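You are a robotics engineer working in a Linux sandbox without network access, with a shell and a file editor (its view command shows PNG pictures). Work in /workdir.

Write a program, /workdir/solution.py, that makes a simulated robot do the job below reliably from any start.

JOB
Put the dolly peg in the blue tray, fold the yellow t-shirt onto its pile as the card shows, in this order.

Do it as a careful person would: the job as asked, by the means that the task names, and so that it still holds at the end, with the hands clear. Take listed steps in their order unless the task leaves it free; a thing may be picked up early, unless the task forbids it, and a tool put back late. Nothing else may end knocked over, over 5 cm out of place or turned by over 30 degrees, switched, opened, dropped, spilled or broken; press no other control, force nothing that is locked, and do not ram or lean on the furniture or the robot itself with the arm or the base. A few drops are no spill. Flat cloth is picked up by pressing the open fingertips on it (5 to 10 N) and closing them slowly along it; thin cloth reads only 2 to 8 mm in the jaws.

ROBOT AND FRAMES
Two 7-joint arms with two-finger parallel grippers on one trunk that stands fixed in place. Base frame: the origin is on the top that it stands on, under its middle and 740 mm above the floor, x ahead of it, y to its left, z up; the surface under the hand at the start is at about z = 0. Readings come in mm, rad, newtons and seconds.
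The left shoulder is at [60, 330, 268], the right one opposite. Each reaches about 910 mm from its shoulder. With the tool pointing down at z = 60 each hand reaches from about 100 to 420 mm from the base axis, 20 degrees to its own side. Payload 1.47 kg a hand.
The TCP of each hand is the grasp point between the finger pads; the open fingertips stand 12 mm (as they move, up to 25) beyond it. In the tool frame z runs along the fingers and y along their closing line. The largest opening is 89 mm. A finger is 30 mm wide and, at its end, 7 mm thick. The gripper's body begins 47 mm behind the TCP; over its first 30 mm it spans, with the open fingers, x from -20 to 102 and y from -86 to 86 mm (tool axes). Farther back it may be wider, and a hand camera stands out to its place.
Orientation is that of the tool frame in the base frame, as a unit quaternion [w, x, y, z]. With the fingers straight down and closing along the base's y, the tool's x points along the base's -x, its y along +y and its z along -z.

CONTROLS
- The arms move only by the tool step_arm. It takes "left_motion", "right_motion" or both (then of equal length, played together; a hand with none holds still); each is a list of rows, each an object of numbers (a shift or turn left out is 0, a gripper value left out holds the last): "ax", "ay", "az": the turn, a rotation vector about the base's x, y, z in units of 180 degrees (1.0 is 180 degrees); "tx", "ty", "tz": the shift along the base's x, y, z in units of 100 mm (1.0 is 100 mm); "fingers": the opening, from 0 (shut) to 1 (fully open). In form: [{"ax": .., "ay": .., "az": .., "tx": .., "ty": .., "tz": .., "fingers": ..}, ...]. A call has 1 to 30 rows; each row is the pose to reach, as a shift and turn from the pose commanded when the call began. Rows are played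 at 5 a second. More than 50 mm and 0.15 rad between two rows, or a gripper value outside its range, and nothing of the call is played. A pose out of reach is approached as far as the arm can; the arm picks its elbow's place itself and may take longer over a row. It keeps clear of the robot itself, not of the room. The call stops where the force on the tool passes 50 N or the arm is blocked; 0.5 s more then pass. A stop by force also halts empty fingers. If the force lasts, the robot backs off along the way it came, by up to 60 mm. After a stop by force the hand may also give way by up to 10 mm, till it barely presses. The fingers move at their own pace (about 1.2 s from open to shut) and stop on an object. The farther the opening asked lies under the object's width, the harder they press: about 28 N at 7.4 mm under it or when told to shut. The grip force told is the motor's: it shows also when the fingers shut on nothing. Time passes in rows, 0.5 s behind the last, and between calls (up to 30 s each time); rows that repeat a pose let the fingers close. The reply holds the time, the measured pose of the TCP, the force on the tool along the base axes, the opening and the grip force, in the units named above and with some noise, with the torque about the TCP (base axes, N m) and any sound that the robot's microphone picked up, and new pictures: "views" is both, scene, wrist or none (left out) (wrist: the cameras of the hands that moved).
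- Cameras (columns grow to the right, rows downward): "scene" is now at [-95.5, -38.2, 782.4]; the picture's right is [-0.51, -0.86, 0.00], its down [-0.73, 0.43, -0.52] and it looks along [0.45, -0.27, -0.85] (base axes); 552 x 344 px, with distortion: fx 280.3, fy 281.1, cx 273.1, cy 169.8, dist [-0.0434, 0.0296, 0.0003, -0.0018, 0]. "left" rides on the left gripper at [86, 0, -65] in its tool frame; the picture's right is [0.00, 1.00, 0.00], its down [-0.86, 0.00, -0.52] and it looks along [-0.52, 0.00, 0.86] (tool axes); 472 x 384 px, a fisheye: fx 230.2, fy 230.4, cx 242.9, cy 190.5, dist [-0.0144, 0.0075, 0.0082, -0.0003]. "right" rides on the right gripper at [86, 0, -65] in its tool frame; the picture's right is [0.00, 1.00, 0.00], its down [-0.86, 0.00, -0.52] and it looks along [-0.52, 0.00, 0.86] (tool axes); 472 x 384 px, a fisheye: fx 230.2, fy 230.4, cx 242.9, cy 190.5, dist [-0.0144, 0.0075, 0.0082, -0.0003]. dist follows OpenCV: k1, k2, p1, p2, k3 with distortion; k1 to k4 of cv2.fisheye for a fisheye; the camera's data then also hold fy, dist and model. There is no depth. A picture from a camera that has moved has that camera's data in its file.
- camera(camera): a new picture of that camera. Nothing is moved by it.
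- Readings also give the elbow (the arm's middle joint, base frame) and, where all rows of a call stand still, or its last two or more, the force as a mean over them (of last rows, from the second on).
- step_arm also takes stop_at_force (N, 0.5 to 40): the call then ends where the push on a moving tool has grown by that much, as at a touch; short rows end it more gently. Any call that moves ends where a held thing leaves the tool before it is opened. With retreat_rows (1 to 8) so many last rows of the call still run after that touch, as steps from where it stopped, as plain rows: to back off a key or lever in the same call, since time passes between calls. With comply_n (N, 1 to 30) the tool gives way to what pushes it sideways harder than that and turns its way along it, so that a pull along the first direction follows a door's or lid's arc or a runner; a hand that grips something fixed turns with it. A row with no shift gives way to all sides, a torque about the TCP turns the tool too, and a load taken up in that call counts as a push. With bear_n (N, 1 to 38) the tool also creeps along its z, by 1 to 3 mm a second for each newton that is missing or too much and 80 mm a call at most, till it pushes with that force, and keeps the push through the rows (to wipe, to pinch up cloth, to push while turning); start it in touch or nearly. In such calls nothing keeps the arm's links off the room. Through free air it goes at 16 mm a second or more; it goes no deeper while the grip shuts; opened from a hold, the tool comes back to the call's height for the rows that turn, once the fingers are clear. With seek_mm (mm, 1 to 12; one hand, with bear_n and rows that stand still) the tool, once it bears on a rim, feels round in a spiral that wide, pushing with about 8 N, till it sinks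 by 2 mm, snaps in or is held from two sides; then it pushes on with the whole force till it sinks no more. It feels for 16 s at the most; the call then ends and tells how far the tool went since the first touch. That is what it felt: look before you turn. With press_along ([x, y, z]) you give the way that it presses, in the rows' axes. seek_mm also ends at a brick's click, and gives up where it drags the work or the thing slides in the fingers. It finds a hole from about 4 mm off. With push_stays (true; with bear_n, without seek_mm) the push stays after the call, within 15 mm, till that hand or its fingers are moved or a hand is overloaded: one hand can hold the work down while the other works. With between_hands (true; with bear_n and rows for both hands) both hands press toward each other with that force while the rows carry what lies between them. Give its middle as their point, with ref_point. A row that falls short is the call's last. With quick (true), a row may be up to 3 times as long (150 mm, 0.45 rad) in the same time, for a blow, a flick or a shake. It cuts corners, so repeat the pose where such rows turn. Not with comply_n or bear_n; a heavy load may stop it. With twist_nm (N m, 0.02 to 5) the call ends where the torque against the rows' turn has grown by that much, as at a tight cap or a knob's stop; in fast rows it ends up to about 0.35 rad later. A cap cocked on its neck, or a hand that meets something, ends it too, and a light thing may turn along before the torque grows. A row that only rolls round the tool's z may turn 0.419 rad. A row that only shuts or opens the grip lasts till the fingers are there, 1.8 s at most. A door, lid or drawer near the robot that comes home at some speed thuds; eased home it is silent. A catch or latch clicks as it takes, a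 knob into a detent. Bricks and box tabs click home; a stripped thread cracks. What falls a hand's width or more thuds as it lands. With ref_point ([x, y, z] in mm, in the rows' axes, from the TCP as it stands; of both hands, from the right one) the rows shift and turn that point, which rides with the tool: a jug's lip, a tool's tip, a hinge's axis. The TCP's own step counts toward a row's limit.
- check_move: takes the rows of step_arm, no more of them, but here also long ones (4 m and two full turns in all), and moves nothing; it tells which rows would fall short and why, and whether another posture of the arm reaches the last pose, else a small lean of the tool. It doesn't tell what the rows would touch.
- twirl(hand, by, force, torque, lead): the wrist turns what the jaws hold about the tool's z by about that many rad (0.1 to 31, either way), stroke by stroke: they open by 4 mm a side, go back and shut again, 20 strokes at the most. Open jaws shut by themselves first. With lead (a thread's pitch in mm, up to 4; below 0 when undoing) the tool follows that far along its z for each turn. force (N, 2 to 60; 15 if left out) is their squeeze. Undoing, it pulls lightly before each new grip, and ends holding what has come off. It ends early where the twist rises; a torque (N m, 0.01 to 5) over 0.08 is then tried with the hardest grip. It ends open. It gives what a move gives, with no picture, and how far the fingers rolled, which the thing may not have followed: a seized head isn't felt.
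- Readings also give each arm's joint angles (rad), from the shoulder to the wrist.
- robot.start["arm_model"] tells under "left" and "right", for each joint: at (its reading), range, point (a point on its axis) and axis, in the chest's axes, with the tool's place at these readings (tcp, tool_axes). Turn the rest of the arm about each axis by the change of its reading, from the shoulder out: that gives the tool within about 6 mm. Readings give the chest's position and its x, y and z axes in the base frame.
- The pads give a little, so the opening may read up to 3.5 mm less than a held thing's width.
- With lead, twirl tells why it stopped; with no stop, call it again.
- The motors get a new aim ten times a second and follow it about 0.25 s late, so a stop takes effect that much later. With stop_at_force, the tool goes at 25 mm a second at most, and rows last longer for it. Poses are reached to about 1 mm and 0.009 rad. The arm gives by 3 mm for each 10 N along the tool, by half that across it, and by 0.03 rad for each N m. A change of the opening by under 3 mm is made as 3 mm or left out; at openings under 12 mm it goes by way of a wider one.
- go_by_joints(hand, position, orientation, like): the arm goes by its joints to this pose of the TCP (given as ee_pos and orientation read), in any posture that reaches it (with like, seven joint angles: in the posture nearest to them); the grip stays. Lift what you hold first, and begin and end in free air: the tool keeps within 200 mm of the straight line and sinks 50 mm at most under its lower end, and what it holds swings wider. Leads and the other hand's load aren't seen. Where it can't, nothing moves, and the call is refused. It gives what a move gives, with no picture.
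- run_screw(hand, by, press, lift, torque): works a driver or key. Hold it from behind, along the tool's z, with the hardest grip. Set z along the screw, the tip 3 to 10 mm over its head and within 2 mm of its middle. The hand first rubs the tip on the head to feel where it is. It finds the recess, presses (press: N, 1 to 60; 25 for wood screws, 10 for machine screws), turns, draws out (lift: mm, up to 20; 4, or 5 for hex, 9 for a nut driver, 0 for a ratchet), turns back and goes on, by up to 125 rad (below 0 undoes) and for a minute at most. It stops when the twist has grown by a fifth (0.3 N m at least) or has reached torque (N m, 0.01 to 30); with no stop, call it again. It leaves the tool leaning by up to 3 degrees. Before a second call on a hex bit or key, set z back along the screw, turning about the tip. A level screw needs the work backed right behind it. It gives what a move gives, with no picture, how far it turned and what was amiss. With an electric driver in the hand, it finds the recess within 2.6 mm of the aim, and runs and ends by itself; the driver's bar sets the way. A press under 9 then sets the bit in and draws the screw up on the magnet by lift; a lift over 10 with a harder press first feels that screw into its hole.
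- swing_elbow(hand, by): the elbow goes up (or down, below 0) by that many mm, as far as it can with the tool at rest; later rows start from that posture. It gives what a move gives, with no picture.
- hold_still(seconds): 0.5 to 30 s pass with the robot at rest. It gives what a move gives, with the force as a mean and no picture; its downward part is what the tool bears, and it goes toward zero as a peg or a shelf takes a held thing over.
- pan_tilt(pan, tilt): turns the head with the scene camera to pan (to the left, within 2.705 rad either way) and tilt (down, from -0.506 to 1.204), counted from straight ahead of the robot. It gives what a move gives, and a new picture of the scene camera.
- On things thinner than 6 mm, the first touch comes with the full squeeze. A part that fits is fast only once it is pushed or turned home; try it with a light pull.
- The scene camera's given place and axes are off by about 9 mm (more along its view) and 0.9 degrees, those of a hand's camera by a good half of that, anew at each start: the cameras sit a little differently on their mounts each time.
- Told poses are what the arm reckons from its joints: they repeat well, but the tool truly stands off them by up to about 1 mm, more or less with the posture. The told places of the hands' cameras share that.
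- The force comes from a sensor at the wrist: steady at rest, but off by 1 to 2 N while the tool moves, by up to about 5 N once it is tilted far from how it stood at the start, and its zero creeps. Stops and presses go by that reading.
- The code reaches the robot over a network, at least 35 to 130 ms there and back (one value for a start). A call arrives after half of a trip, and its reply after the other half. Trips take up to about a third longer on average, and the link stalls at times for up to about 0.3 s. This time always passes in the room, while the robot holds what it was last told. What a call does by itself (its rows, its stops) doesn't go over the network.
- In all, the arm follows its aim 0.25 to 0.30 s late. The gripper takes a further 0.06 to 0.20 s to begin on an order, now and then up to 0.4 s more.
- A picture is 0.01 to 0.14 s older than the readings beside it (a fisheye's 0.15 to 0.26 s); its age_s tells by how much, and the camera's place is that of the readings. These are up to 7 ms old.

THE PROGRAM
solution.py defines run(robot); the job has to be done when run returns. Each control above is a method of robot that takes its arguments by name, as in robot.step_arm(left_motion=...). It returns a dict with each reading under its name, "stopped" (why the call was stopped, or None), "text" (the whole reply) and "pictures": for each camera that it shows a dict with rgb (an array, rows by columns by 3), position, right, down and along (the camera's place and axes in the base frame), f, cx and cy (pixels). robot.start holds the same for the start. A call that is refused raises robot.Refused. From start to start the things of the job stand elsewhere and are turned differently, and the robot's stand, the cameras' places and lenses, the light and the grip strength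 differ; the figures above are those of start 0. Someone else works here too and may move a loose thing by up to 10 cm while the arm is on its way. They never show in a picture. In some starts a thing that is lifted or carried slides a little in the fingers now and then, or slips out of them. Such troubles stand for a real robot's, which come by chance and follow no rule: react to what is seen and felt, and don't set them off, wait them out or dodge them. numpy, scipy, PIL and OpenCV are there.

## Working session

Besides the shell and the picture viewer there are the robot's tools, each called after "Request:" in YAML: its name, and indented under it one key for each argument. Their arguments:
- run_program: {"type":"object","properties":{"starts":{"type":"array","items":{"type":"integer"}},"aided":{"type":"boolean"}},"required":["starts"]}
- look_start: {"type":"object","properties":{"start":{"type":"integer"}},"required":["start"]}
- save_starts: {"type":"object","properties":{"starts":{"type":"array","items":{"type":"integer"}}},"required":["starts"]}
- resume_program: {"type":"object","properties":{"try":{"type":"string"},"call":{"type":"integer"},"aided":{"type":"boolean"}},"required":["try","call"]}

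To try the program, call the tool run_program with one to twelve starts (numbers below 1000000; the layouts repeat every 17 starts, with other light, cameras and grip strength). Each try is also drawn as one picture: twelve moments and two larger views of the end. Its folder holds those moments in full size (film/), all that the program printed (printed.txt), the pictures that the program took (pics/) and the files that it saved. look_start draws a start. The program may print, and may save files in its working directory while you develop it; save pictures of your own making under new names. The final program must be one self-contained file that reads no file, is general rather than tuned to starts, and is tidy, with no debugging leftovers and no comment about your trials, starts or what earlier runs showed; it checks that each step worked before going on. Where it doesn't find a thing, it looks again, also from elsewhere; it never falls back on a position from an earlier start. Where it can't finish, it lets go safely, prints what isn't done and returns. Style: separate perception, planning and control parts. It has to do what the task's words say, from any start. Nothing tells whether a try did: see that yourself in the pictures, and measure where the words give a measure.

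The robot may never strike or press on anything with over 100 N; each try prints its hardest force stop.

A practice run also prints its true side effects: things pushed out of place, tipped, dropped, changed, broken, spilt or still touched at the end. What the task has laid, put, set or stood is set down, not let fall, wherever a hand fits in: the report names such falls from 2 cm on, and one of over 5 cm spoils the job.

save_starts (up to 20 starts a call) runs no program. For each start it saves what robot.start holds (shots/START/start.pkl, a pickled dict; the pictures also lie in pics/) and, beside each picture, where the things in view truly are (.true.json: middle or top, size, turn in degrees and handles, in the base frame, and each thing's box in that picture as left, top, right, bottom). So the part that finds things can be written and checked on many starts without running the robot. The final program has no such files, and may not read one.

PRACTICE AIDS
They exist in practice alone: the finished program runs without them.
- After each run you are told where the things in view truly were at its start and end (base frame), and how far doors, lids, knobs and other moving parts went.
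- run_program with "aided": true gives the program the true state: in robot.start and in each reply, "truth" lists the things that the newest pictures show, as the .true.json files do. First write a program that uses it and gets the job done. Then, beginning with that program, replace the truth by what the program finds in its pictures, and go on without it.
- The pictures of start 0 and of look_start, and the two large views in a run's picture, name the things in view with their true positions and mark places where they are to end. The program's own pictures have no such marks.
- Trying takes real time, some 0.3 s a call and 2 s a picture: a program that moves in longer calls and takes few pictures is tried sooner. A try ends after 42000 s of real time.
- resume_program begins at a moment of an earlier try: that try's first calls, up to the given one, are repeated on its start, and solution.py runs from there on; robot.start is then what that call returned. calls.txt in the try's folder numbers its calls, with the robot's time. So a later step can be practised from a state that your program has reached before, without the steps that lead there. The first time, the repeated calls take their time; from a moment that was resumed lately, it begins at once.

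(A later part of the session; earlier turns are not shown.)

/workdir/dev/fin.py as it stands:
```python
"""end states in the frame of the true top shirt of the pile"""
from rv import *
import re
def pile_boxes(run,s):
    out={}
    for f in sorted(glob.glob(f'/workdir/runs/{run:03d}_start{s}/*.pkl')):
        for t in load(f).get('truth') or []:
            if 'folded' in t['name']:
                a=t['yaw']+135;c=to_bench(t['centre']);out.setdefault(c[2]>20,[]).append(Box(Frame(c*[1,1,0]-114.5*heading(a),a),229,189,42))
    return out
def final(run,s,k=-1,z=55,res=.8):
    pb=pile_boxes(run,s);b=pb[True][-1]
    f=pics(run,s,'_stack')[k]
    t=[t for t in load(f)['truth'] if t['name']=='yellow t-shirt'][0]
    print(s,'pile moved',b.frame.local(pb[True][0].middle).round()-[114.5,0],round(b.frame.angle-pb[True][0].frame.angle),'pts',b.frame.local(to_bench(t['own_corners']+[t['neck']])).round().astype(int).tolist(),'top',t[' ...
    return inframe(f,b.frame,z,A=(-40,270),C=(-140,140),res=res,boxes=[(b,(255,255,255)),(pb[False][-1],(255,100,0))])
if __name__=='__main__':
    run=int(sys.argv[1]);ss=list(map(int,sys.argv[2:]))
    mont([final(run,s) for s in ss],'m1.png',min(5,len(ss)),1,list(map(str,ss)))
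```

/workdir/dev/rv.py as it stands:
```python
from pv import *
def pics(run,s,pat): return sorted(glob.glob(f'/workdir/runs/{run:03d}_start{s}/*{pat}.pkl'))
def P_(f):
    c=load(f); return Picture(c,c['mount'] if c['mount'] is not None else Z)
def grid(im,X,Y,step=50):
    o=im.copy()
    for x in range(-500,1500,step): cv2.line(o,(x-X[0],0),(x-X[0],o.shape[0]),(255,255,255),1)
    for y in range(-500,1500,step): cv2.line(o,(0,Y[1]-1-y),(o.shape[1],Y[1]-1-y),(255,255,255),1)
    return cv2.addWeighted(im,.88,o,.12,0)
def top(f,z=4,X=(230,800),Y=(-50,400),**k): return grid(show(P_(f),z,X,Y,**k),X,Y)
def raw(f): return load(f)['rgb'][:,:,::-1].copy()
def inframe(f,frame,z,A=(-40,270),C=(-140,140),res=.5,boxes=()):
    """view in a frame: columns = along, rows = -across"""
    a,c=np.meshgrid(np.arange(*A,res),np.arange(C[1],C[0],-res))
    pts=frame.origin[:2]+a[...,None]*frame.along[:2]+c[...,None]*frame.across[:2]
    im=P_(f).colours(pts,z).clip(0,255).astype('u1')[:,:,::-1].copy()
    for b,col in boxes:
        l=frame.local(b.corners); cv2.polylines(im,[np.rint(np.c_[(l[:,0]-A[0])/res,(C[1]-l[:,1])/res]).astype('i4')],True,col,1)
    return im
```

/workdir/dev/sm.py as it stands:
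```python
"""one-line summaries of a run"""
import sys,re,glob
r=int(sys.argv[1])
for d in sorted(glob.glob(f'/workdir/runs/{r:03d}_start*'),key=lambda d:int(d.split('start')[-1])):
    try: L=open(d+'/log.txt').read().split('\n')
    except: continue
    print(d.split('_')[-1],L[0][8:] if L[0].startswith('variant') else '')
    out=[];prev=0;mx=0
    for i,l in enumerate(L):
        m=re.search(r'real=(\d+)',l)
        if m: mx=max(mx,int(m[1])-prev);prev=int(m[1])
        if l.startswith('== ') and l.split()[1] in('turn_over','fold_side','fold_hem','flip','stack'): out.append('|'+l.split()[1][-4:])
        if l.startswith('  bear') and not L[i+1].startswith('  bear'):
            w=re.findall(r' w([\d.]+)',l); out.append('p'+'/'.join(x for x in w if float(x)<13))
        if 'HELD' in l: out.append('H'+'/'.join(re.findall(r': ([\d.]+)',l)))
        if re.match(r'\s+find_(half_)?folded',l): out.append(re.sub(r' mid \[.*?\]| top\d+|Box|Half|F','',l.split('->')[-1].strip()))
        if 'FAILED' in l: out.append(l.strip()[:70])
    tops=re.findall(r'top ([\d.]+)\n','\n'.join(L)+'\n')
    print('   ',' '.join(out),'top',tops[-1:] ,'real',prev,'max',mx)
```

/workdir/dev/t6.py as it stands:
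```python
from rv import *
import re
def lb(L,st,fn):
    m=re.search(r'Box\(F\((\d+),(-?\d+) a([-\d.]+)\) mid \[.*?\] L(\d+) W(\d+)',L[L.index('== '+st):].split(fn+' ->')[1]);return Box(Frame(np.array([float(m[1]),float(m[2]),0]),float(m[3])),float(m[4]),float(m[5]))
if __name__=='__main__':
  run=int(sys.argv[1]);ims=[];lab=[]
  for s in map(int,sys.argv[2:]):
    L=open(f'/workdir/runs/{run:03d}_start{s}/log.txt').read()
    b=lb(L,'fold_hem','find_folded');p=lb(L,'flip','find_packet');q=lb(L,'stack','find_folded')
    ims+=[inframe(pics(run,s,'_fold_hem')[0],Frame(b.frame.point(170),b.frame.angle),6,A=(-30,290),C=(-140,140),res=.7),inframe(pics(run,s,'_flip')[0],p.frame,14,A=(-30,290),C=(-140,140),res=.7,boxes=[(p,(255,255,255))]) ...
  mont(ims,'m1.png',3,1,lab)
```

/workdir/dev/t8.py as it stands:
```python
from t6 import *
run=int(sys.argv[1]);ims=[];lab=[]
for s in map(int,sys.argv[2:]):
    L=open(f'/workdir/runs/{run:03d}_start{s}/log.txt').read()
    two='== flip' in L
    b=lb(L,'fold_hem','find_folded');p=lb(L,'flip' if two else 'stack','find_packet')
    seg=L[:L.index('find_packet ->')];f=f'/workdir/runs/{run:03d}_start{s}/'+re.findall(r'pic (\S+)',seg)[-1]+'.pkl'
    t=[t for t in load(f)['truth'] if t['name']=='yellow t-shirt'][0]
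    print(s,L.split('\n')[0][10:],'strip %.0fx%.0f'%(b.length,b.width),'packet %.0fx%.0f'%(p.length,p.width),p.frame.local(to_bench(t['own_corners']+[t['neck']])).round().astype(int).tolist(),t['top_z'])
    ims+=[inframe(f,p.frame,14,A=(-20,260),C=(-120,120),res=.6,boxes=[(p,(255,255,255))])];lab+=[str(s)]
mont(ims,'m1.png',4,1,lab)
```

Request:
run_program:
  starts: [0,1,2,3,4,5,6,7,9,10,12,13]
  aided: true

```text
start 0: the program ran to its end; ended at 228 s after 154 calls; force stops 0; side effects: none; picture: runs/019_start0/film.png
truly, at the start (base frame, mm): dolly peg middle [642.0, -356.0, 8.0], turned -111.0 degrees; dolly tray top [206.0, 18.0, 4.0], turned 109.0 degrees; yellow t-shirt middle [377.0, -259.0, 2.0], its own corners (two of the hem, then the upper outer ends) [[659.0, -213.0, 2.0], [424.0, 22.0, 2.0], [118.0, -162.0, 3.0], [475.0, -519.0, 3.0]], the middle of its top edge [234.0, -402.0, 2.0], 100% lying open; folding card middle [363.0, -704.0, 133.0], turned 128.0 degrees; blue tray middle [206.0, 18.0, 15.0], turned 109.0 degrees; folded yellow t-shirt middle [725.0, -537.0, 31.0], turned 108.0 degrees; folded yellow t-shirt middle [733.0, -542.0, 10.0], turned 106.0 degrees
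truly, at the end (base frame, mm): dolly peg middle [204.0, 16.0, 12.0], turned -161.0 degrees; dolly tray top [206.0, 18.0, 4.0], turned 109.0 degrees; yellow t-shirt middle [738.0, -527.0, 54.0], its own corners (two of the hem, then the upper outer ends) [[684.0, -671.0, 11.0], [645.0, -518.0, 43.0], [733.0, -591.0, 47.0], [692.0, -483.0, 62.0]], the middle of its top edge [642.0, -580.0, 47.0], 29% lying open; folded yellow t-shirt middle [725.0, -537.0, 31.0], turned 108.0 degrees; folded yellow t-shirt middle [733.0, -542.0, 10.0], turned 106.0 degrees; blue tray middle [206.0, 18.0, 15.0], turned 109.0 degrees; folding card middle [363.0, -704.0, 133.0], turned 128.0 degrees

start 1: the program ran to its end; ended at 153 s after 88 calls; force stops 1, the hardest at 50 N; side effects: kid tee is still touched; picture: runs/019_start1/film.png
truly, at the start (base frame, mm): dolly peg middle [668.0, -346.0, 8.0], turned 178.0 degrees; dolly tray top [348.0, -30.0, 4.0], turned 130.0 degrees; yellow t-shirt middle [413.0, -294.0, 2.0], its own corners (two of the hem, then the upper outer ends) [[694.0, -248.0, 2.0], [459.0, -13.0, 2.0], [153.0, -197.0, 3.0], [510.0, -554.0, 3.0]], the middle of its top edge [269.0, -438.0, 2.0], 100% lying open; blue tray middle [348.0, -30.0, 15.0], turned 130.0 degrees; folding card middle [314.0, -692.0, 133.0], turned 138.0 degrees
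truly, at the end (base frame, mm): dolly peg middle [347.0, -31.0, 12.0], turned -139.0 degrees; dolly tray top [347.0, -29.0, 4.0], turned 130.0 degrees; yellow t-shirt middle [472.0, -306.0, 7.0], its own corners (two of the hem, then the upper outer ends) [[341.0, -128.0, 17.0], [375.0, -92.0, 15.0], [480.0, -415.0, 19.0], [587.0, -369.0, 11.0]], the middle of its top edge [578.0, -473.0, 2.0], 52% lying open; blue tray middle [347.0, -29.0, 15.0], turned 130.0 degrees
Not done: a move was stopped (stopped in row 3 (left hand): the force on the tool passed its limit at 50 N (the readings are from after the stop); the commanded pose is now the measured one)

start 2: the program ran to its end; ended at 214 s after 146 calls; force stops 0; side effects: none; picture: runs/019_start2/film.png
truly, at the start (base frame, mm): dolly peg middle [711.0, -318.0, 8.0], turned -131.0 degrees; dolly tray top [211.0, -72.0, 4.0], turned 130.0 degrees; yellow t-shirt middle [413.0, -294.0, 2.0], its own corners (two of the hem, then the upper outer ends) [[694.0, -248.0, 2.0], [459.0, -13.0, 2.0], [153.0, -197.0, 3.0], [510.0, -554.0, 3.0]], the middle of its top edge [269.0, -438.0, 2.0], 100% lying open; folding card middle [452.0, -780.0, 133.0], turned 129.0 degrees; blue tray middle [211.0, -72.0, 15.0], turned 130.0 degrees; folded yellow t-shirt middle [687.0, -603.0, 31.0], turned 130.0 degrees; folded yellow t-shirt middle [687.0, -601.0, 10.0], turned 127.0 degrees
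truly, at the end (base frame, mm): dolly peg middle [211.0, -75.0, 12.0], turned -140.0 degrees; dolly tray top [211.0, -72.0, 4.0], turned 130.0 degrees; yellow t-shirt middle [699.0, -602.0, 54.0], its own corners (two of the hem, then the upper outer ends) [[708.0, -758.0, 3.0], [565.0, -628.0, 49.0], [729.0, -636.0, 46.0], [650.0, -587.0, 53.0]], the middle of its top edge [641.0, -684.0, 50.0], 29% lying open; folded yellow t-shirt middle [687.0, -603.0, 31.0], turned 130.0 degrees; folded yellow t-shirt middle [687.0, -601.0, 10.0], turned 127.0 degrees; folding card middle [452.0, -780.0, 133.0], turned 129.0 degrees; blue tray middle [211.0, -72.0, 15.0], turned 130.0 degrees

start 3: the program ran to its end; ended at 229 s after 145 calls; force stops 0; side effects: none; picture: runs/019_start3/film.png
truly, at the start (base frame, mm): dolly peg middle [622.0, -398.0, 8.0], turned -128.0 degrees; dolly tray top [297.0, 28.0, 4.0], turned 142.0 degrees; yellow t-shirt middle [413.0, -294.0, 2.0], its own corners (two of the hem, then the upper outer ends) [[694.0, -248.0, 2.0], [459.0, -13.0, 2.0], [153.0, -197.0, 3.0], [510.0, -554.0, 3.0]], the middle of its top edge [269.0, -438.0, 2.0], 100% lying open; blue tray middle [297.0, 28.0, 15.0], turned 142.0 degrees; folded yellow t-shirt middle [735.0, -554.0, 31.0], turned 130.0 degrees; folding card middle [478.0, -796.0, 133.0], turned 123.0 degrees; folded yellow t-shirt middle [735.0, -552.0, 10.0], turned 127.0 degrees
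truly, at the end (base frame, mm): dolly peg middle [296.0, 25.0, 12.0], turned -129.0 degrees; dolly tray top [297.0, 28.0, 4.0], turned 142.0 degrees; yellow t-shirt middle [745.0, -546.0, 56.0], its own corners (two of the hem, then the upper outer ends) [[793.0, -688.0, 7.0], [626.0, -583.0, 50.0], [778.0, -596.0, 61.0], [690.0, -521.0, 61.0]], the middle of its top edge [679.0, -620.0, 43.0], 27% lying open; folded yellow t-shirt middle [735.0, -554.0, 31.0], turned 130.0 degrees; blue tray middle [297.0, 28.0, 15.0], turned 142.0 degrees; folded yellow t-shirt middle [735.0, -552.0, 10.0], turned 127.0 degrees; folding card middle [478.0, -796.0, 133.0], turned 123.0 degrees

start 4: the program ran to its end; ended at 222 s after 147 calls; force stops 0; side effects: none; picture: runs/019_start4/film.png
truly, at the start (base frame, mm): dolly peg middle [665.0, -393.0, 8.0], turned -126.0 degrees; dolly tray top [212.0, -28.0, 4.0], turned 141.0 degrees; yellow t-shirt middle [413.0, -294.0, 2.0], its own corners (two of the hem, then the upper outer ends) [[694.0, -248.0, 2.0], [459.0, -13.0, 2.0], [153.0, -197.0, 3.0], [510.0, -554.0, 3.0]], the middle of its top edge [269.0, -438.0, 2.0], 100% lying open; folding card middle [465.0, -758.0, 133.0], turned 134.0 degrees; blue tray middle [212.0, -28.0, 15.0], turned 141.0 degrees
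truly, at the end (base frame, mm): dolly peg middle [210.0, -30.0, 12.0], turned -129.0 degrees; dolly tray top [212.0, -28.0, 4.0], turned 141.0 degrees; yellow t-shirt middle [806.0, -505.0, 53.0], its own corners (two of the hem, then the upper outer ends) [[828.0, -655.0, 2.0], [697.0, -558.0, 48.0], [842.0, -547.0, 47.0], [749.0, -488.0, 55.0]], the middle of its top edge [751.0, -596.0, 47.0], 29% lying open; folded yellow t-shirt middle [797.0, -512.0, 31.0], turned 135.0 degrees; folded yellow t-shirt middle [800.0, -513.0, 10.0], turned 133.0 degrees; blue tray middle [212.0, -28.0, 15.0], turned 141.0 degrees; folding card middle [465.0, -758.0, 133.0], turned 134.0 degrees

start 5: the program ran to its end; ended at 228 s after 146 calls; force stops 0; side effects: none; picture: runs/019_start5/film.png
truly, at the start (base frame, mm): dolly peg middle [650.0, -437.0, 8.0], turned -120.0 degrees; dolly tray top [205.0, -67.0, 4.0], turned 133.0 degrees; yellow t-shirt middle [413.0, -294.0, 2.0], its own corners (two of the hem, then the upper outer ends) [[694.0, -248.0, 2.0], [459.0, -13.0, 2.0], [153.0, -197.0, 3.0], [510.0, -554.0, 3.0]], the middle of its top edge [269.0, -438.0, 2.0], 100% lying open; folding card middle [341.0, -692.0, 133.0], turned 134.0 degrees; blue tray middle [205.0, -67.0, 15.0], turned 133.0 degrees
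truly, at the end (base frame, mm): dolly peg middle [205.0, -67.0, 12.0], turned -137.0 degrees; dolly tray top [205.0, -67.0, 4.0], turned 133.0 degrees; yellow t-shirt middle [710.0, -516.0, 46.0], its own corners (two of the hem, then the upper outer ends) [[715.0, -616.0, 43.0], [631.0, -604.0, 29.0], [757.0, -543.0, 49.0], [644.0, -519.0, 42.0]], the middle of its top edge [678.0, -614.0, 43.0], 25% lying open; folded yellow t-shirt middle [760.0, -553.0, 31.0], turned 152.0 degrees; folded yellow t-shirt middle [767.0, -557.0, 10.0], turned 149.0 degrees; blue tray middle [205.0, -67.0, 15.0], turned 133.0 degrees; folding card middle [341.0, -692.0, 133.0], turned 134.0 degrees

start 6: the program ran to its end; ended at 220 s after 147 calls; force stops 0; side effects: none; picture: runs/019_start6/film.png
truly, at the start (base frame, mm): dolly peg middle [729.0, -387.0, 8.0], turned -127.0 degrees; dolly tray top [202.0, -37.0, 4.0], turned 167.0 degrees; yellow t-shirt middle [413.0, -294.0, 2.0], its own corners (two of the hem, then the upper outer ends) [[694.0, -248.0, 2.0], [459.0, -13.0, 2.0], [153.0, -197.0, 3.0], [510.0, -554.0, 3.0]], the middle of its top edge [269.0, -438.0, 2.0], 100% lying open; folding card middle [468.0, -789.0, 133.0], turned 139.0 degrees; blue tray middle [202.0, -37.0, 15.0], turned 167.0 degrees; folded yellow t-shirt middle [752.0, -619.0, 31.0], turned 163.0 degrees; folded yellow t-shirt middle [753.0, -616.0, 10.0], turned 160.0 degrees
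truly, at the end (base frame, mm): dolly peg middle [203.0, -40.0, 12.0], turned -104.0 degrees; dolly tray top [202.0, -37.0, 4.0], turned 167.0 degrees; yellow t-shirt middle [736.0, -602.0, 56.0], its own corners (two of the hem, then the upper outer ends) [[761.0, -736.0, 50.0], [660.0, -687.0, 47.0], [774.0, -623.0, 58.0], [672.0, -609.0, 57.0]], the middle of its top edge [720.0, -700.0, 52.0], 28% lying open; folded yellow t-shirt middle [752.0, -619.0, 31.0], turned 163.0 degrees; folded yellow t-shirt middle [753.0, -616.0, 10.0], turned 160.0 degrees; folding card middle [468.0, -789.0, 133.0], turned 139.0 degrees; blue tray middle [202.0, -37.0, 15.0], turned 167.0 degrees

start 7: the program ran to its end; ended at 223 s after 147 calls; force stops 0; side effects: none; picture: runs/019_start7/film.png
truly, at the start (base frame, mm): dolly peg middle [662.0, -327.0, 8.0], turned -173.0 degrees; dolly tray top [266.0, 59.0, 4.0], turned 153.0 degrees; yellow t-shirt middle [377.0, -259.0, 2.0], its own corners (two of the hem, then the upper outer ends) [[659.0, -213.0, 2.0], [424.0, 23.0, 2.0], [118.0, -162.0, 3.0], [475.0, -519.0, 3.0]], the middle of its top edge [234.0, -402.0, 2.0], 100% lying open; blue tray middle [266.0, 59.0, 15.0], turned 153.0 degrees; folding card middle [360.0, -714.0, 133.0], turned 143.0 degrees; folded yellow t-shirt middle [746.0, -534.0, 31.0], turned 161.0 degrees; folded yellow t-shirt middle [748.0, -531.0, 10.0], turned 159.0 degrees
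truly, at the end (base frame, mm): dolly peg middle [265.0, 56.0, 12.0], turned -118.0 degrees; dolly tray top [266.0, 59.0, 4.0], turned 153.0 degrees; yellow t-shirt middle [751.0, -541.0, 55.0], its own corners (two of the hem, then the upper outer ends) [[804.0, -631.0, 43.0], [653.0, -630.0, 47.0], [786.0, -575.0, 47.0], [683.0, -552.0, 56.0]], the middle of its top edge [720.0, -639.0, 43.0], 27% lying open; folded yellow t-shirt middle [746.0, -534.0, 31.0], turned 161.0 degrees; folded yellow t-shirt middle [748.0, -531.0, 10.0], turned 159.0 degrees; blue tray middle [266.0, 59.0, 15.0], turned 153.0 degrees; folding card middle [360.0, -714.0, 133.0], turned 143.0 degrees

start 9: the program ran to its end; ended at 218 s after 147 calls; force stops 0; side effects: none; picture: runs/019_start9/film.png
truly, at the start (base frame, mm): dolly peg middle [630.0, -435.0, 8.0], turned -126.0 degrees; dolly tray top [198.0, -33.0, 4.0], turned 161.0 degrees; yellow t-shirt middle [413.0, -294.0, 2.0], its own corners (two of the hem, then the upper outer ends) [[694.0, -248.0, 2.0], [459.0, -13.0, 2.0], [153.0, -197.0, 3.0], [510.0, -554.0, 3.0]], the middle of its top edge [269.0, -438.0, 2.0], 100% lying open; folding card middle [429.0, -807.0, 133.0], turned 131.0 degrees; folded yellow t-shirt middle [739.0, -597.0, 31.0], turned 111.0 degrees; blue tray middle [198.0, -33.0, 15.0], turned 161.0 degrees; folded yellow t-shirt middle [746.0, -602.0, 10.0], turned 108.0 degrees
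truly, at the end (base frame, mm): dolly peg middle [197.0, -36.0, 12.0], turned -109.0 degrees; dolly tray top [198.0, -33.0, 4.0], turned 161.0 degrees; yellow t-shirt middle [747.0, -608.0, 54.0], its own corners (two of the hem, then the upper outer ends) [[699.0, -664.0, 43.0], [607.0, -575.0, 57.0], [722.0, -647.0, 49.0], [691.0, -565.0, 54.0]], the middle of its top edge [655.0, -654.0, 46.0], 28% lying open; folded yellow t-shirt middle [741.0, -603.0, 31.0], turned 110.0 degrees; folded yellow t-shirt middle [746.0, -603.0, 10.0], turned 108.0 degrees; blue tray middle [198.0, -33.0, 15.0], turned 161.0 degrees; folding card middle [429.0, -807.0, 133.0], turned 131.0 degrees

start 10: the simulator could not run this start; take another

start 12: the program ran to its end; ended at 223 s after 147 calls; force stops 0; side effects: none; picture: runs/019_start12/film.png
truly, at the start (base frame, mm): dolly peg middle [639.0, -313.0, 8.0], turned -111.0 degrees; dolly tray top [217.0, 12.0, 4.0], turned 113.0 degrees; yellow t-shirt middle [377.0, -259.0, 2.0], its own corners (two of the hem, then the upper outer ends) [[659.0, -213.0, 2.0], [424.0, 22.0, 2.0], [118.0, -162.0, 3.0], [475.0, -519.0, 3.0]], the middle of its top edge [234.0, -402.0, 2.0], 100% lying open; folding card middle [316.0, -659.0, 133.0], turned 134.0 degrees; blue tray middle [217.0, 12.0, 15.0], turned 113.0 degrees; folded yellow t-shirt middle [698.0, -562.0, 31.0], turned 147.0 degrees
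truly, at the end (base frame, mm): dolly peg middle [214.0, 9.0, 12.0], turned -157.0 degrees; dolly tray top [217.0, 12.0, 4.0], turned 113.0 degrees; yellow t-shirt middle [752.0, -593.0, 43.0], its own corners (two of the hem, then the upper outer ends) [[754.0, -718.0, 24.0], [588.0, -616.0, 51.0], [791.0, -623.0, 22.0], [693.0, -588.0, 52.0]], the middle of its top edge [706.0, -691.0, 43.0], 28% lying open; folded yellow t-shirt middle [698.0, -562.0, 31.0], turned 147.0 degrees; folded yellow t-shirt middle [705.0, -568.0, 10.0], turned 144.0 degrees; blue tray middle [217.0, 12.0, 15.0], turned 113.0 degrees; folding card middle [316.0, -659.0, 133.0], turned 134.0 degrees

start 13: the program ran to its end; ended at 102 s after 83 calls; force stops 0; side effects: dolly peg was let fall 3 cm into its place; picture: runs/019_start13/film.png
truly, at the start (base frame, mm): dolly peg middle [600.0, -334.0, 8.0], turned -145.0 degrees; dolly tray top [236.0, 24.0, 4.0], turned 117.0 degrees; yellow t-shirt middle [377.0, -259.0, 2.0], its own corners (two of the hem, then the upper outer ends) [[659.0, -213.0, 2.0], [424.0, 22.0, 2.0], [118.0, -162.0, 3.0], [475.0, -519.0, 3.0]], the middle of its top edge [234.0, -402.0, 2.0], 100% lying open; folding card middle [370.0, -722.0, 133.0], turned 133.0 degrees; blue tray middle [236.0, 24.0, 15.0], turned 117.0 degrees; folded yellow t-shirt middle [708.0, -550.0, 31.0], turned 103.0 degrees; folded yellow t-shirt middle [715.0, -554.0, 10.0], turned 100.0 degrees
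truly, at the end (base frame, mm): dolly peg middle [514.0, -247.0, 12.0], turned -132.0 degrees; dolly tray top [236.0, 24.0, 4.0], turned 117.0 degrees; yellow t-shirt middle [377.0, -259.0, 2.0], its own corners (two of the hem, then the upper outer ends) [[659.0, -213.0, 2.0], [424.0, 22.0, 2.0], [118.0, -162.0, 3.0], [475.0, -519.0, 3.0]], the middle of its top edge [234.0, -402.0, 2.0], 100% lying open; blue tray middle [236.0, 24.0, 15.0], turned 117.0 degrees
Not done: the peg is not in the tray
```

```bash
cd /workdir/dev; python3 sm.py 19 | cut -c1-420; wc -l ../src/*.py
```

```text
start0 0 {}
    |over p p p10.4 p4.4/4.0 H4.0/4.0 |side ((269,79 a-15.5) corner [ -7. 244.] tip [323. 347.]) p p p12.8/12.4 p0.0/1.6 p1.6 p1.6 p1.6 p3.6/1.6 H3.6/1.6 |_hem ((290,175 a-14.4) L443 W171) p p p p p10.8/11.6 p4.0/4.4 H3.6/4.4 |tack p p p p p p p8.4 H7.6 top ['85.0'] real 7089 max 519
start1 1 {'sa': 0.42, 'ch': 40}
    |over p p p10.8 p4.0/3.6 H3.6/3.6 |side ((298,71 a-13.9) corner [ -4. 235.] tip [328. 342.]) p p p12.0/11.6 p3.2/2.4 H2.8/2.0 |_hem ((323,165 a-12.1) L441 W180) top ['24.0'] real 3447 max 429
start2 2 {'sp': 25, 'cf': 1.4}
    |over p p p10.6 p3.6/4.0 H3.6/4.0 |side ((271,72 a-14.5) corner [ -7. 239.] tip [324. 344.]) p p p11.6 p4.0/2.6 H2.3/2.3 |_hem ((299,167 a-12.5) L437 W179) p p p p p12.5/10.9 p6.9/4.0 H6.9/4.0 |tack p p p p p p p7.6 H6.9 top ['88.0'] real 6695 max 418
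start3 3 {'sa': 0.42, 'sp': 25, 'sc': -20, 'cg': 44, 'ca': 16}
    |over p p p10.8 p4.1/3.5 H4.1/3.5 |side ((261,73 a-15.1) corner [-10. 237.] tip [320. 346.]) p p p12.4/12.4 p2.7/3.2 H2.7/2.7 |_hem ((290,170 a-12.9) L437 W176) p p p p p12.7 p7.3/4.1 H7.3/4.1 |tack p p p p p p p7.6 H7.3 top ['83.0'] real 6961 max 381
start4 4 {'sp': 5, 'ch': 40, 'cf': 0.7}
    |over p p p9.9 p4.0/4.0 H4.0/3.5 |side ((266,72 a-14.4) corner [ -3. 249.] tip [331. 347.]) p p p12.5/11.2 p2.9/2.4 H2.4/2.4 |_hem ((289,169 a-12.9) L444 W178) p p p p p11.5/11.2 p4.5/4.8 H4.5/4.5 |tack p p p p p p p8.0 H7.2 top ['85.0'] real 6937 max 393
start5 5 {'sg': 54, 'so': 37, 'sh': 75, 'ch': 58, 'cg': 44, 'ca': 16}
    |over p p p10.3 p4.2/3.4 H4.2/3.4 |side ((272,82 a-16.3) corner [ -7. 242.] tip [319. 346.]) p p p12.5/12.2 p2.7/3.0 H2.7/2.7 |_hem ((305,173 a-13.6) L436 W176) p p p p p12.9/12.5 p7.2/5.7 H7.2/5.3 |tack p p p p p p10.3 H9.9 top ['74.0'] real 7142 max 388
start6 6 {'sc': -20, 'sr': 0.85, 'sl': 26, 'ch': 40, 'cf': 1.4}
    |over p p p10.7 p4.4/4.1 H4.4/4.1 |side ((269,84 a-16.6) corner [ -9. 240.] tip [318. 347.]) p p p12.6/10.4 p2.2/2.2 H2.2/2.2 |_hem ((297,179 a-15.5) L437 W181) p p p p p11.8/11.8 p6.3/4.8 H5.9/4.8 |tack p p p p p p p8.5 H7.8 top ['86.0'] real 7021 max 396
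start7 7 {'side': -1, 'sl': 15, 'sz': 18, 'sp': 10, 'sa': 0.52}
    |over p p p10.9 p4.5/3.9 H3.9/3.9 |side ((269,78 a-15.6) corner [ -6. 249.] tip [326. 348.]) p p p12.9/12.3 p2.5/2.5 H2.5/2.5 |_hem ((298,173 a-13.9) L438 W178) p p p p p p5.9/3.9 H5.9/3.6 |tack p p p p p p5.9 H5.6 top ['78.0'] real 6821 max 592
start9 9 {'side': -1, 'sl': 15, 'sz': 18, 'sp': 10, 'sa': 0.52, 'sc': -25, 'ch': 58}
    |over p p p12.8 p4.0/4.9 H3.6/4.3 |side ((266,80 a-15.8) corner [ -7. 244.] tip [325. 343.]) p p p12.8 p4.0/2.3 H2.3/2.3 |_hem ((294,173 a-14.3) L437 W176) p p p p p p5.9/4.9 H5.2/4.0 |tack p p p p p p7.2 H6.8 top ['77.0'] real 6672 max 405
start10 10 {'side': -1, 'sl': 15, 'sz': 18, 'sp': 10, 'sa': 0.52, 'sh': 75, 'cg': 44, 'ca': 16, 'ch': 40}
    |over p p p11.2 p4.4/4.4 H4.1/4.1 |side ((288,81 a-16.0) corner [ -9. 240.] tip [319. 347.]) p p p11.2 p2.7/2.4 H2.7/2.4 |_hem ((316,175 a-14.5) L437 W180) p p p p p p7.1/6.8 H7.1/6.5 top ['33.0'] real 4249 max 371
start12 12 {'side': -1, 'sl': 15, 'sz': 18, 'sp': 10, 'sa': 0.52, 'sg': 54, 'so': 37, 'cf': 0.7}
    |over p p p11.5 p4.8/3.6 H4.8/3.6 |side ((268,77 a-15.7) corner [ -8. 238.] tip [320. 348.]) p p p11.5 p3.6/2.4 H2.4/2.4 |_hem ((295,169 a-14.0) L437 W181) p p p p p12.5 p6.5/3.6 H6.5/3.6 |tack p p p p p p9.6 H9.1 top ['78.0'] real 6888 max 505
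start13 13 {'side': -1, 'sl': 15, 'sz': 18, 'sp': 0, 'sa': 0.58, 'sc': 0, 'cg': 44, 'ca': 16}
    find_peg FAILED NotSeen('the dolly peg is not in view') find_peg FAILED NotSeen('the dolly peg is not in view') find_peg FAILED NotSeen('the dolly peg is not in view') find_peg FAILED NotSeen('the dolly peg is not in view') find_peg FAILED NotSeen('the dolly peg is not in view') find_peg FAILED NotSeen('the dolly peg is not in view') find_peg FAILED NotSeen('the dolly peg is not in view') find_peg FAILED NotSeen(
  123 ../src/a_head.py
  293 ../src/b_percept.py
  195 ../src/c_plan.py
  209 ../src/d_control.py
  177 ../src/e_job.py
  997 total
```

```bash
cd /workdir/dev; python3 t8.py 19 0 2 3 4 5 6 7 9 12; cp m1.png m2.png; python3 fin.py 19 0 2 3 4 5 6 7 9 12
```

```text
0 {} strip 443x171 packet 232x181 [[197, -12], [200, 29], [122, -57], [128, 64], [217, -8]] 42.0
2 {'sp': 25, 'cf': 1.4} strip 437x179 packet 218x192 [[200, -27], [138, 50], [105, -51], [124, 55], [200, -16]] 49.0
3 {'sa': 0.42, 'sp': 25, 'sc': -20, 'cg': 44, 'ca': 16} strip 437x176 packet 220x193 [[200, -9], [217, 55], [101, -49], [115, 65], [206, 7]] 41.0
4 {'sp': 5, 'ch': 40, 'cf': 0.7} strip 444x178 packet 220x188 [[211, -17], [215, 41], [112, -57], [121, 61], [206, -11]] 35.0
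5 {'sg': 54, 'so': 37, 'sh': 75, 'ch': 58, 'cg': 44, 'ca': 16} strip 436x176 packet 217x195 [[202, -20], [215, 41], [109, -44], [114, 72], [207, 22]] 38.0
6 {'sc': -20, 'sr': 0.85, 'sl': 26, 'ch': 40, 'cf': 1.4} strip 437x181 packet 216x196 [[211, -30], [213, 51], [113, -44], [116, 72], [205, 13]] 39.0
7 {'side': -1, 'sl': 15, 'sz': 18, 'sp': 10, 'sa': 0.52} strip 438x178 packet 220x194 [[194, -30], [207, 37], [121, -46], [114, 69], [208, 17]] 48.0
9 {'side': -1, 'sl': 15, 'sz': 18, 'sp': 10, 'sa': 0.52, 'sc': -25, 'ch': 58} strip 437x176 packet 222x192 [[206, -20], [185, 34], [113, -49], [121, 72], [209, -2]] 50.0
12  {'side': -1, 'sl': 15, 'sz': 18, 'sp': 10, 'sa': 0.52, 'sg': 54, 'so': 37, 'cf': 0.7} strip 437x181 packet 222x193 [[207, -39], [214, 55], [105, -51], [115, 58], [205, -7]] 41.0
0 pile moved [ 0.5 -0. ] 0 pts [[195, 115], [185, -43], [124, 54], [129, -62], [207, 15]] top 85.0 mid [99. -5.]
2 pile moved [ 0.5 -0. ] 0 pts [[198, 132], [224, -59], [104, 52], [133, -36], [202, 32]] top 88.0 mid [105.   7.]
3 pile moved [ 0.5 -0. ] 0 pts [[156, 140], [217, -48], [109, 60], [128, -54], [200, 15]] top 83.0 mid [102.   0.]
4 pile moved [-0.5  0. ] 0 pts [[194, 123], [218, -38], [107, 57], [131, -51], [206, 27]] top 85.0 mid [103.   1.]
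5 pile moved [0.5 0. ] 0 pts [[191, -10], [220, -90], [107, -7], [139, -118], [207, -44]] top 74.0 mid [105. -62.]
6 pile moved [-0.5 -0. ] 0 pts [[224, 43], [206, -68], [112, 22], [128, -79], [201, -7]] top 86.0 mid [103. -20.]
7 pile moved [0.5 0. ] 0 pts [[187, 86], [236, -57], [140, 51], [152, -54], [222, 10]] top 78.0 mid [119.   7.]
9 pile moved [-0.5 -6. ] -1 pts [[175, 43], [231, -72], [147, 35], [148, -53], [213, 19]] top 77.0 mid [111.   7.]
12 pile moved [-0.5  0. ] 0 pts [[215, 132], [220, -63], [115, 111], [139, 10], [218, 77]] top 78.0 mid [111.  62.]
```

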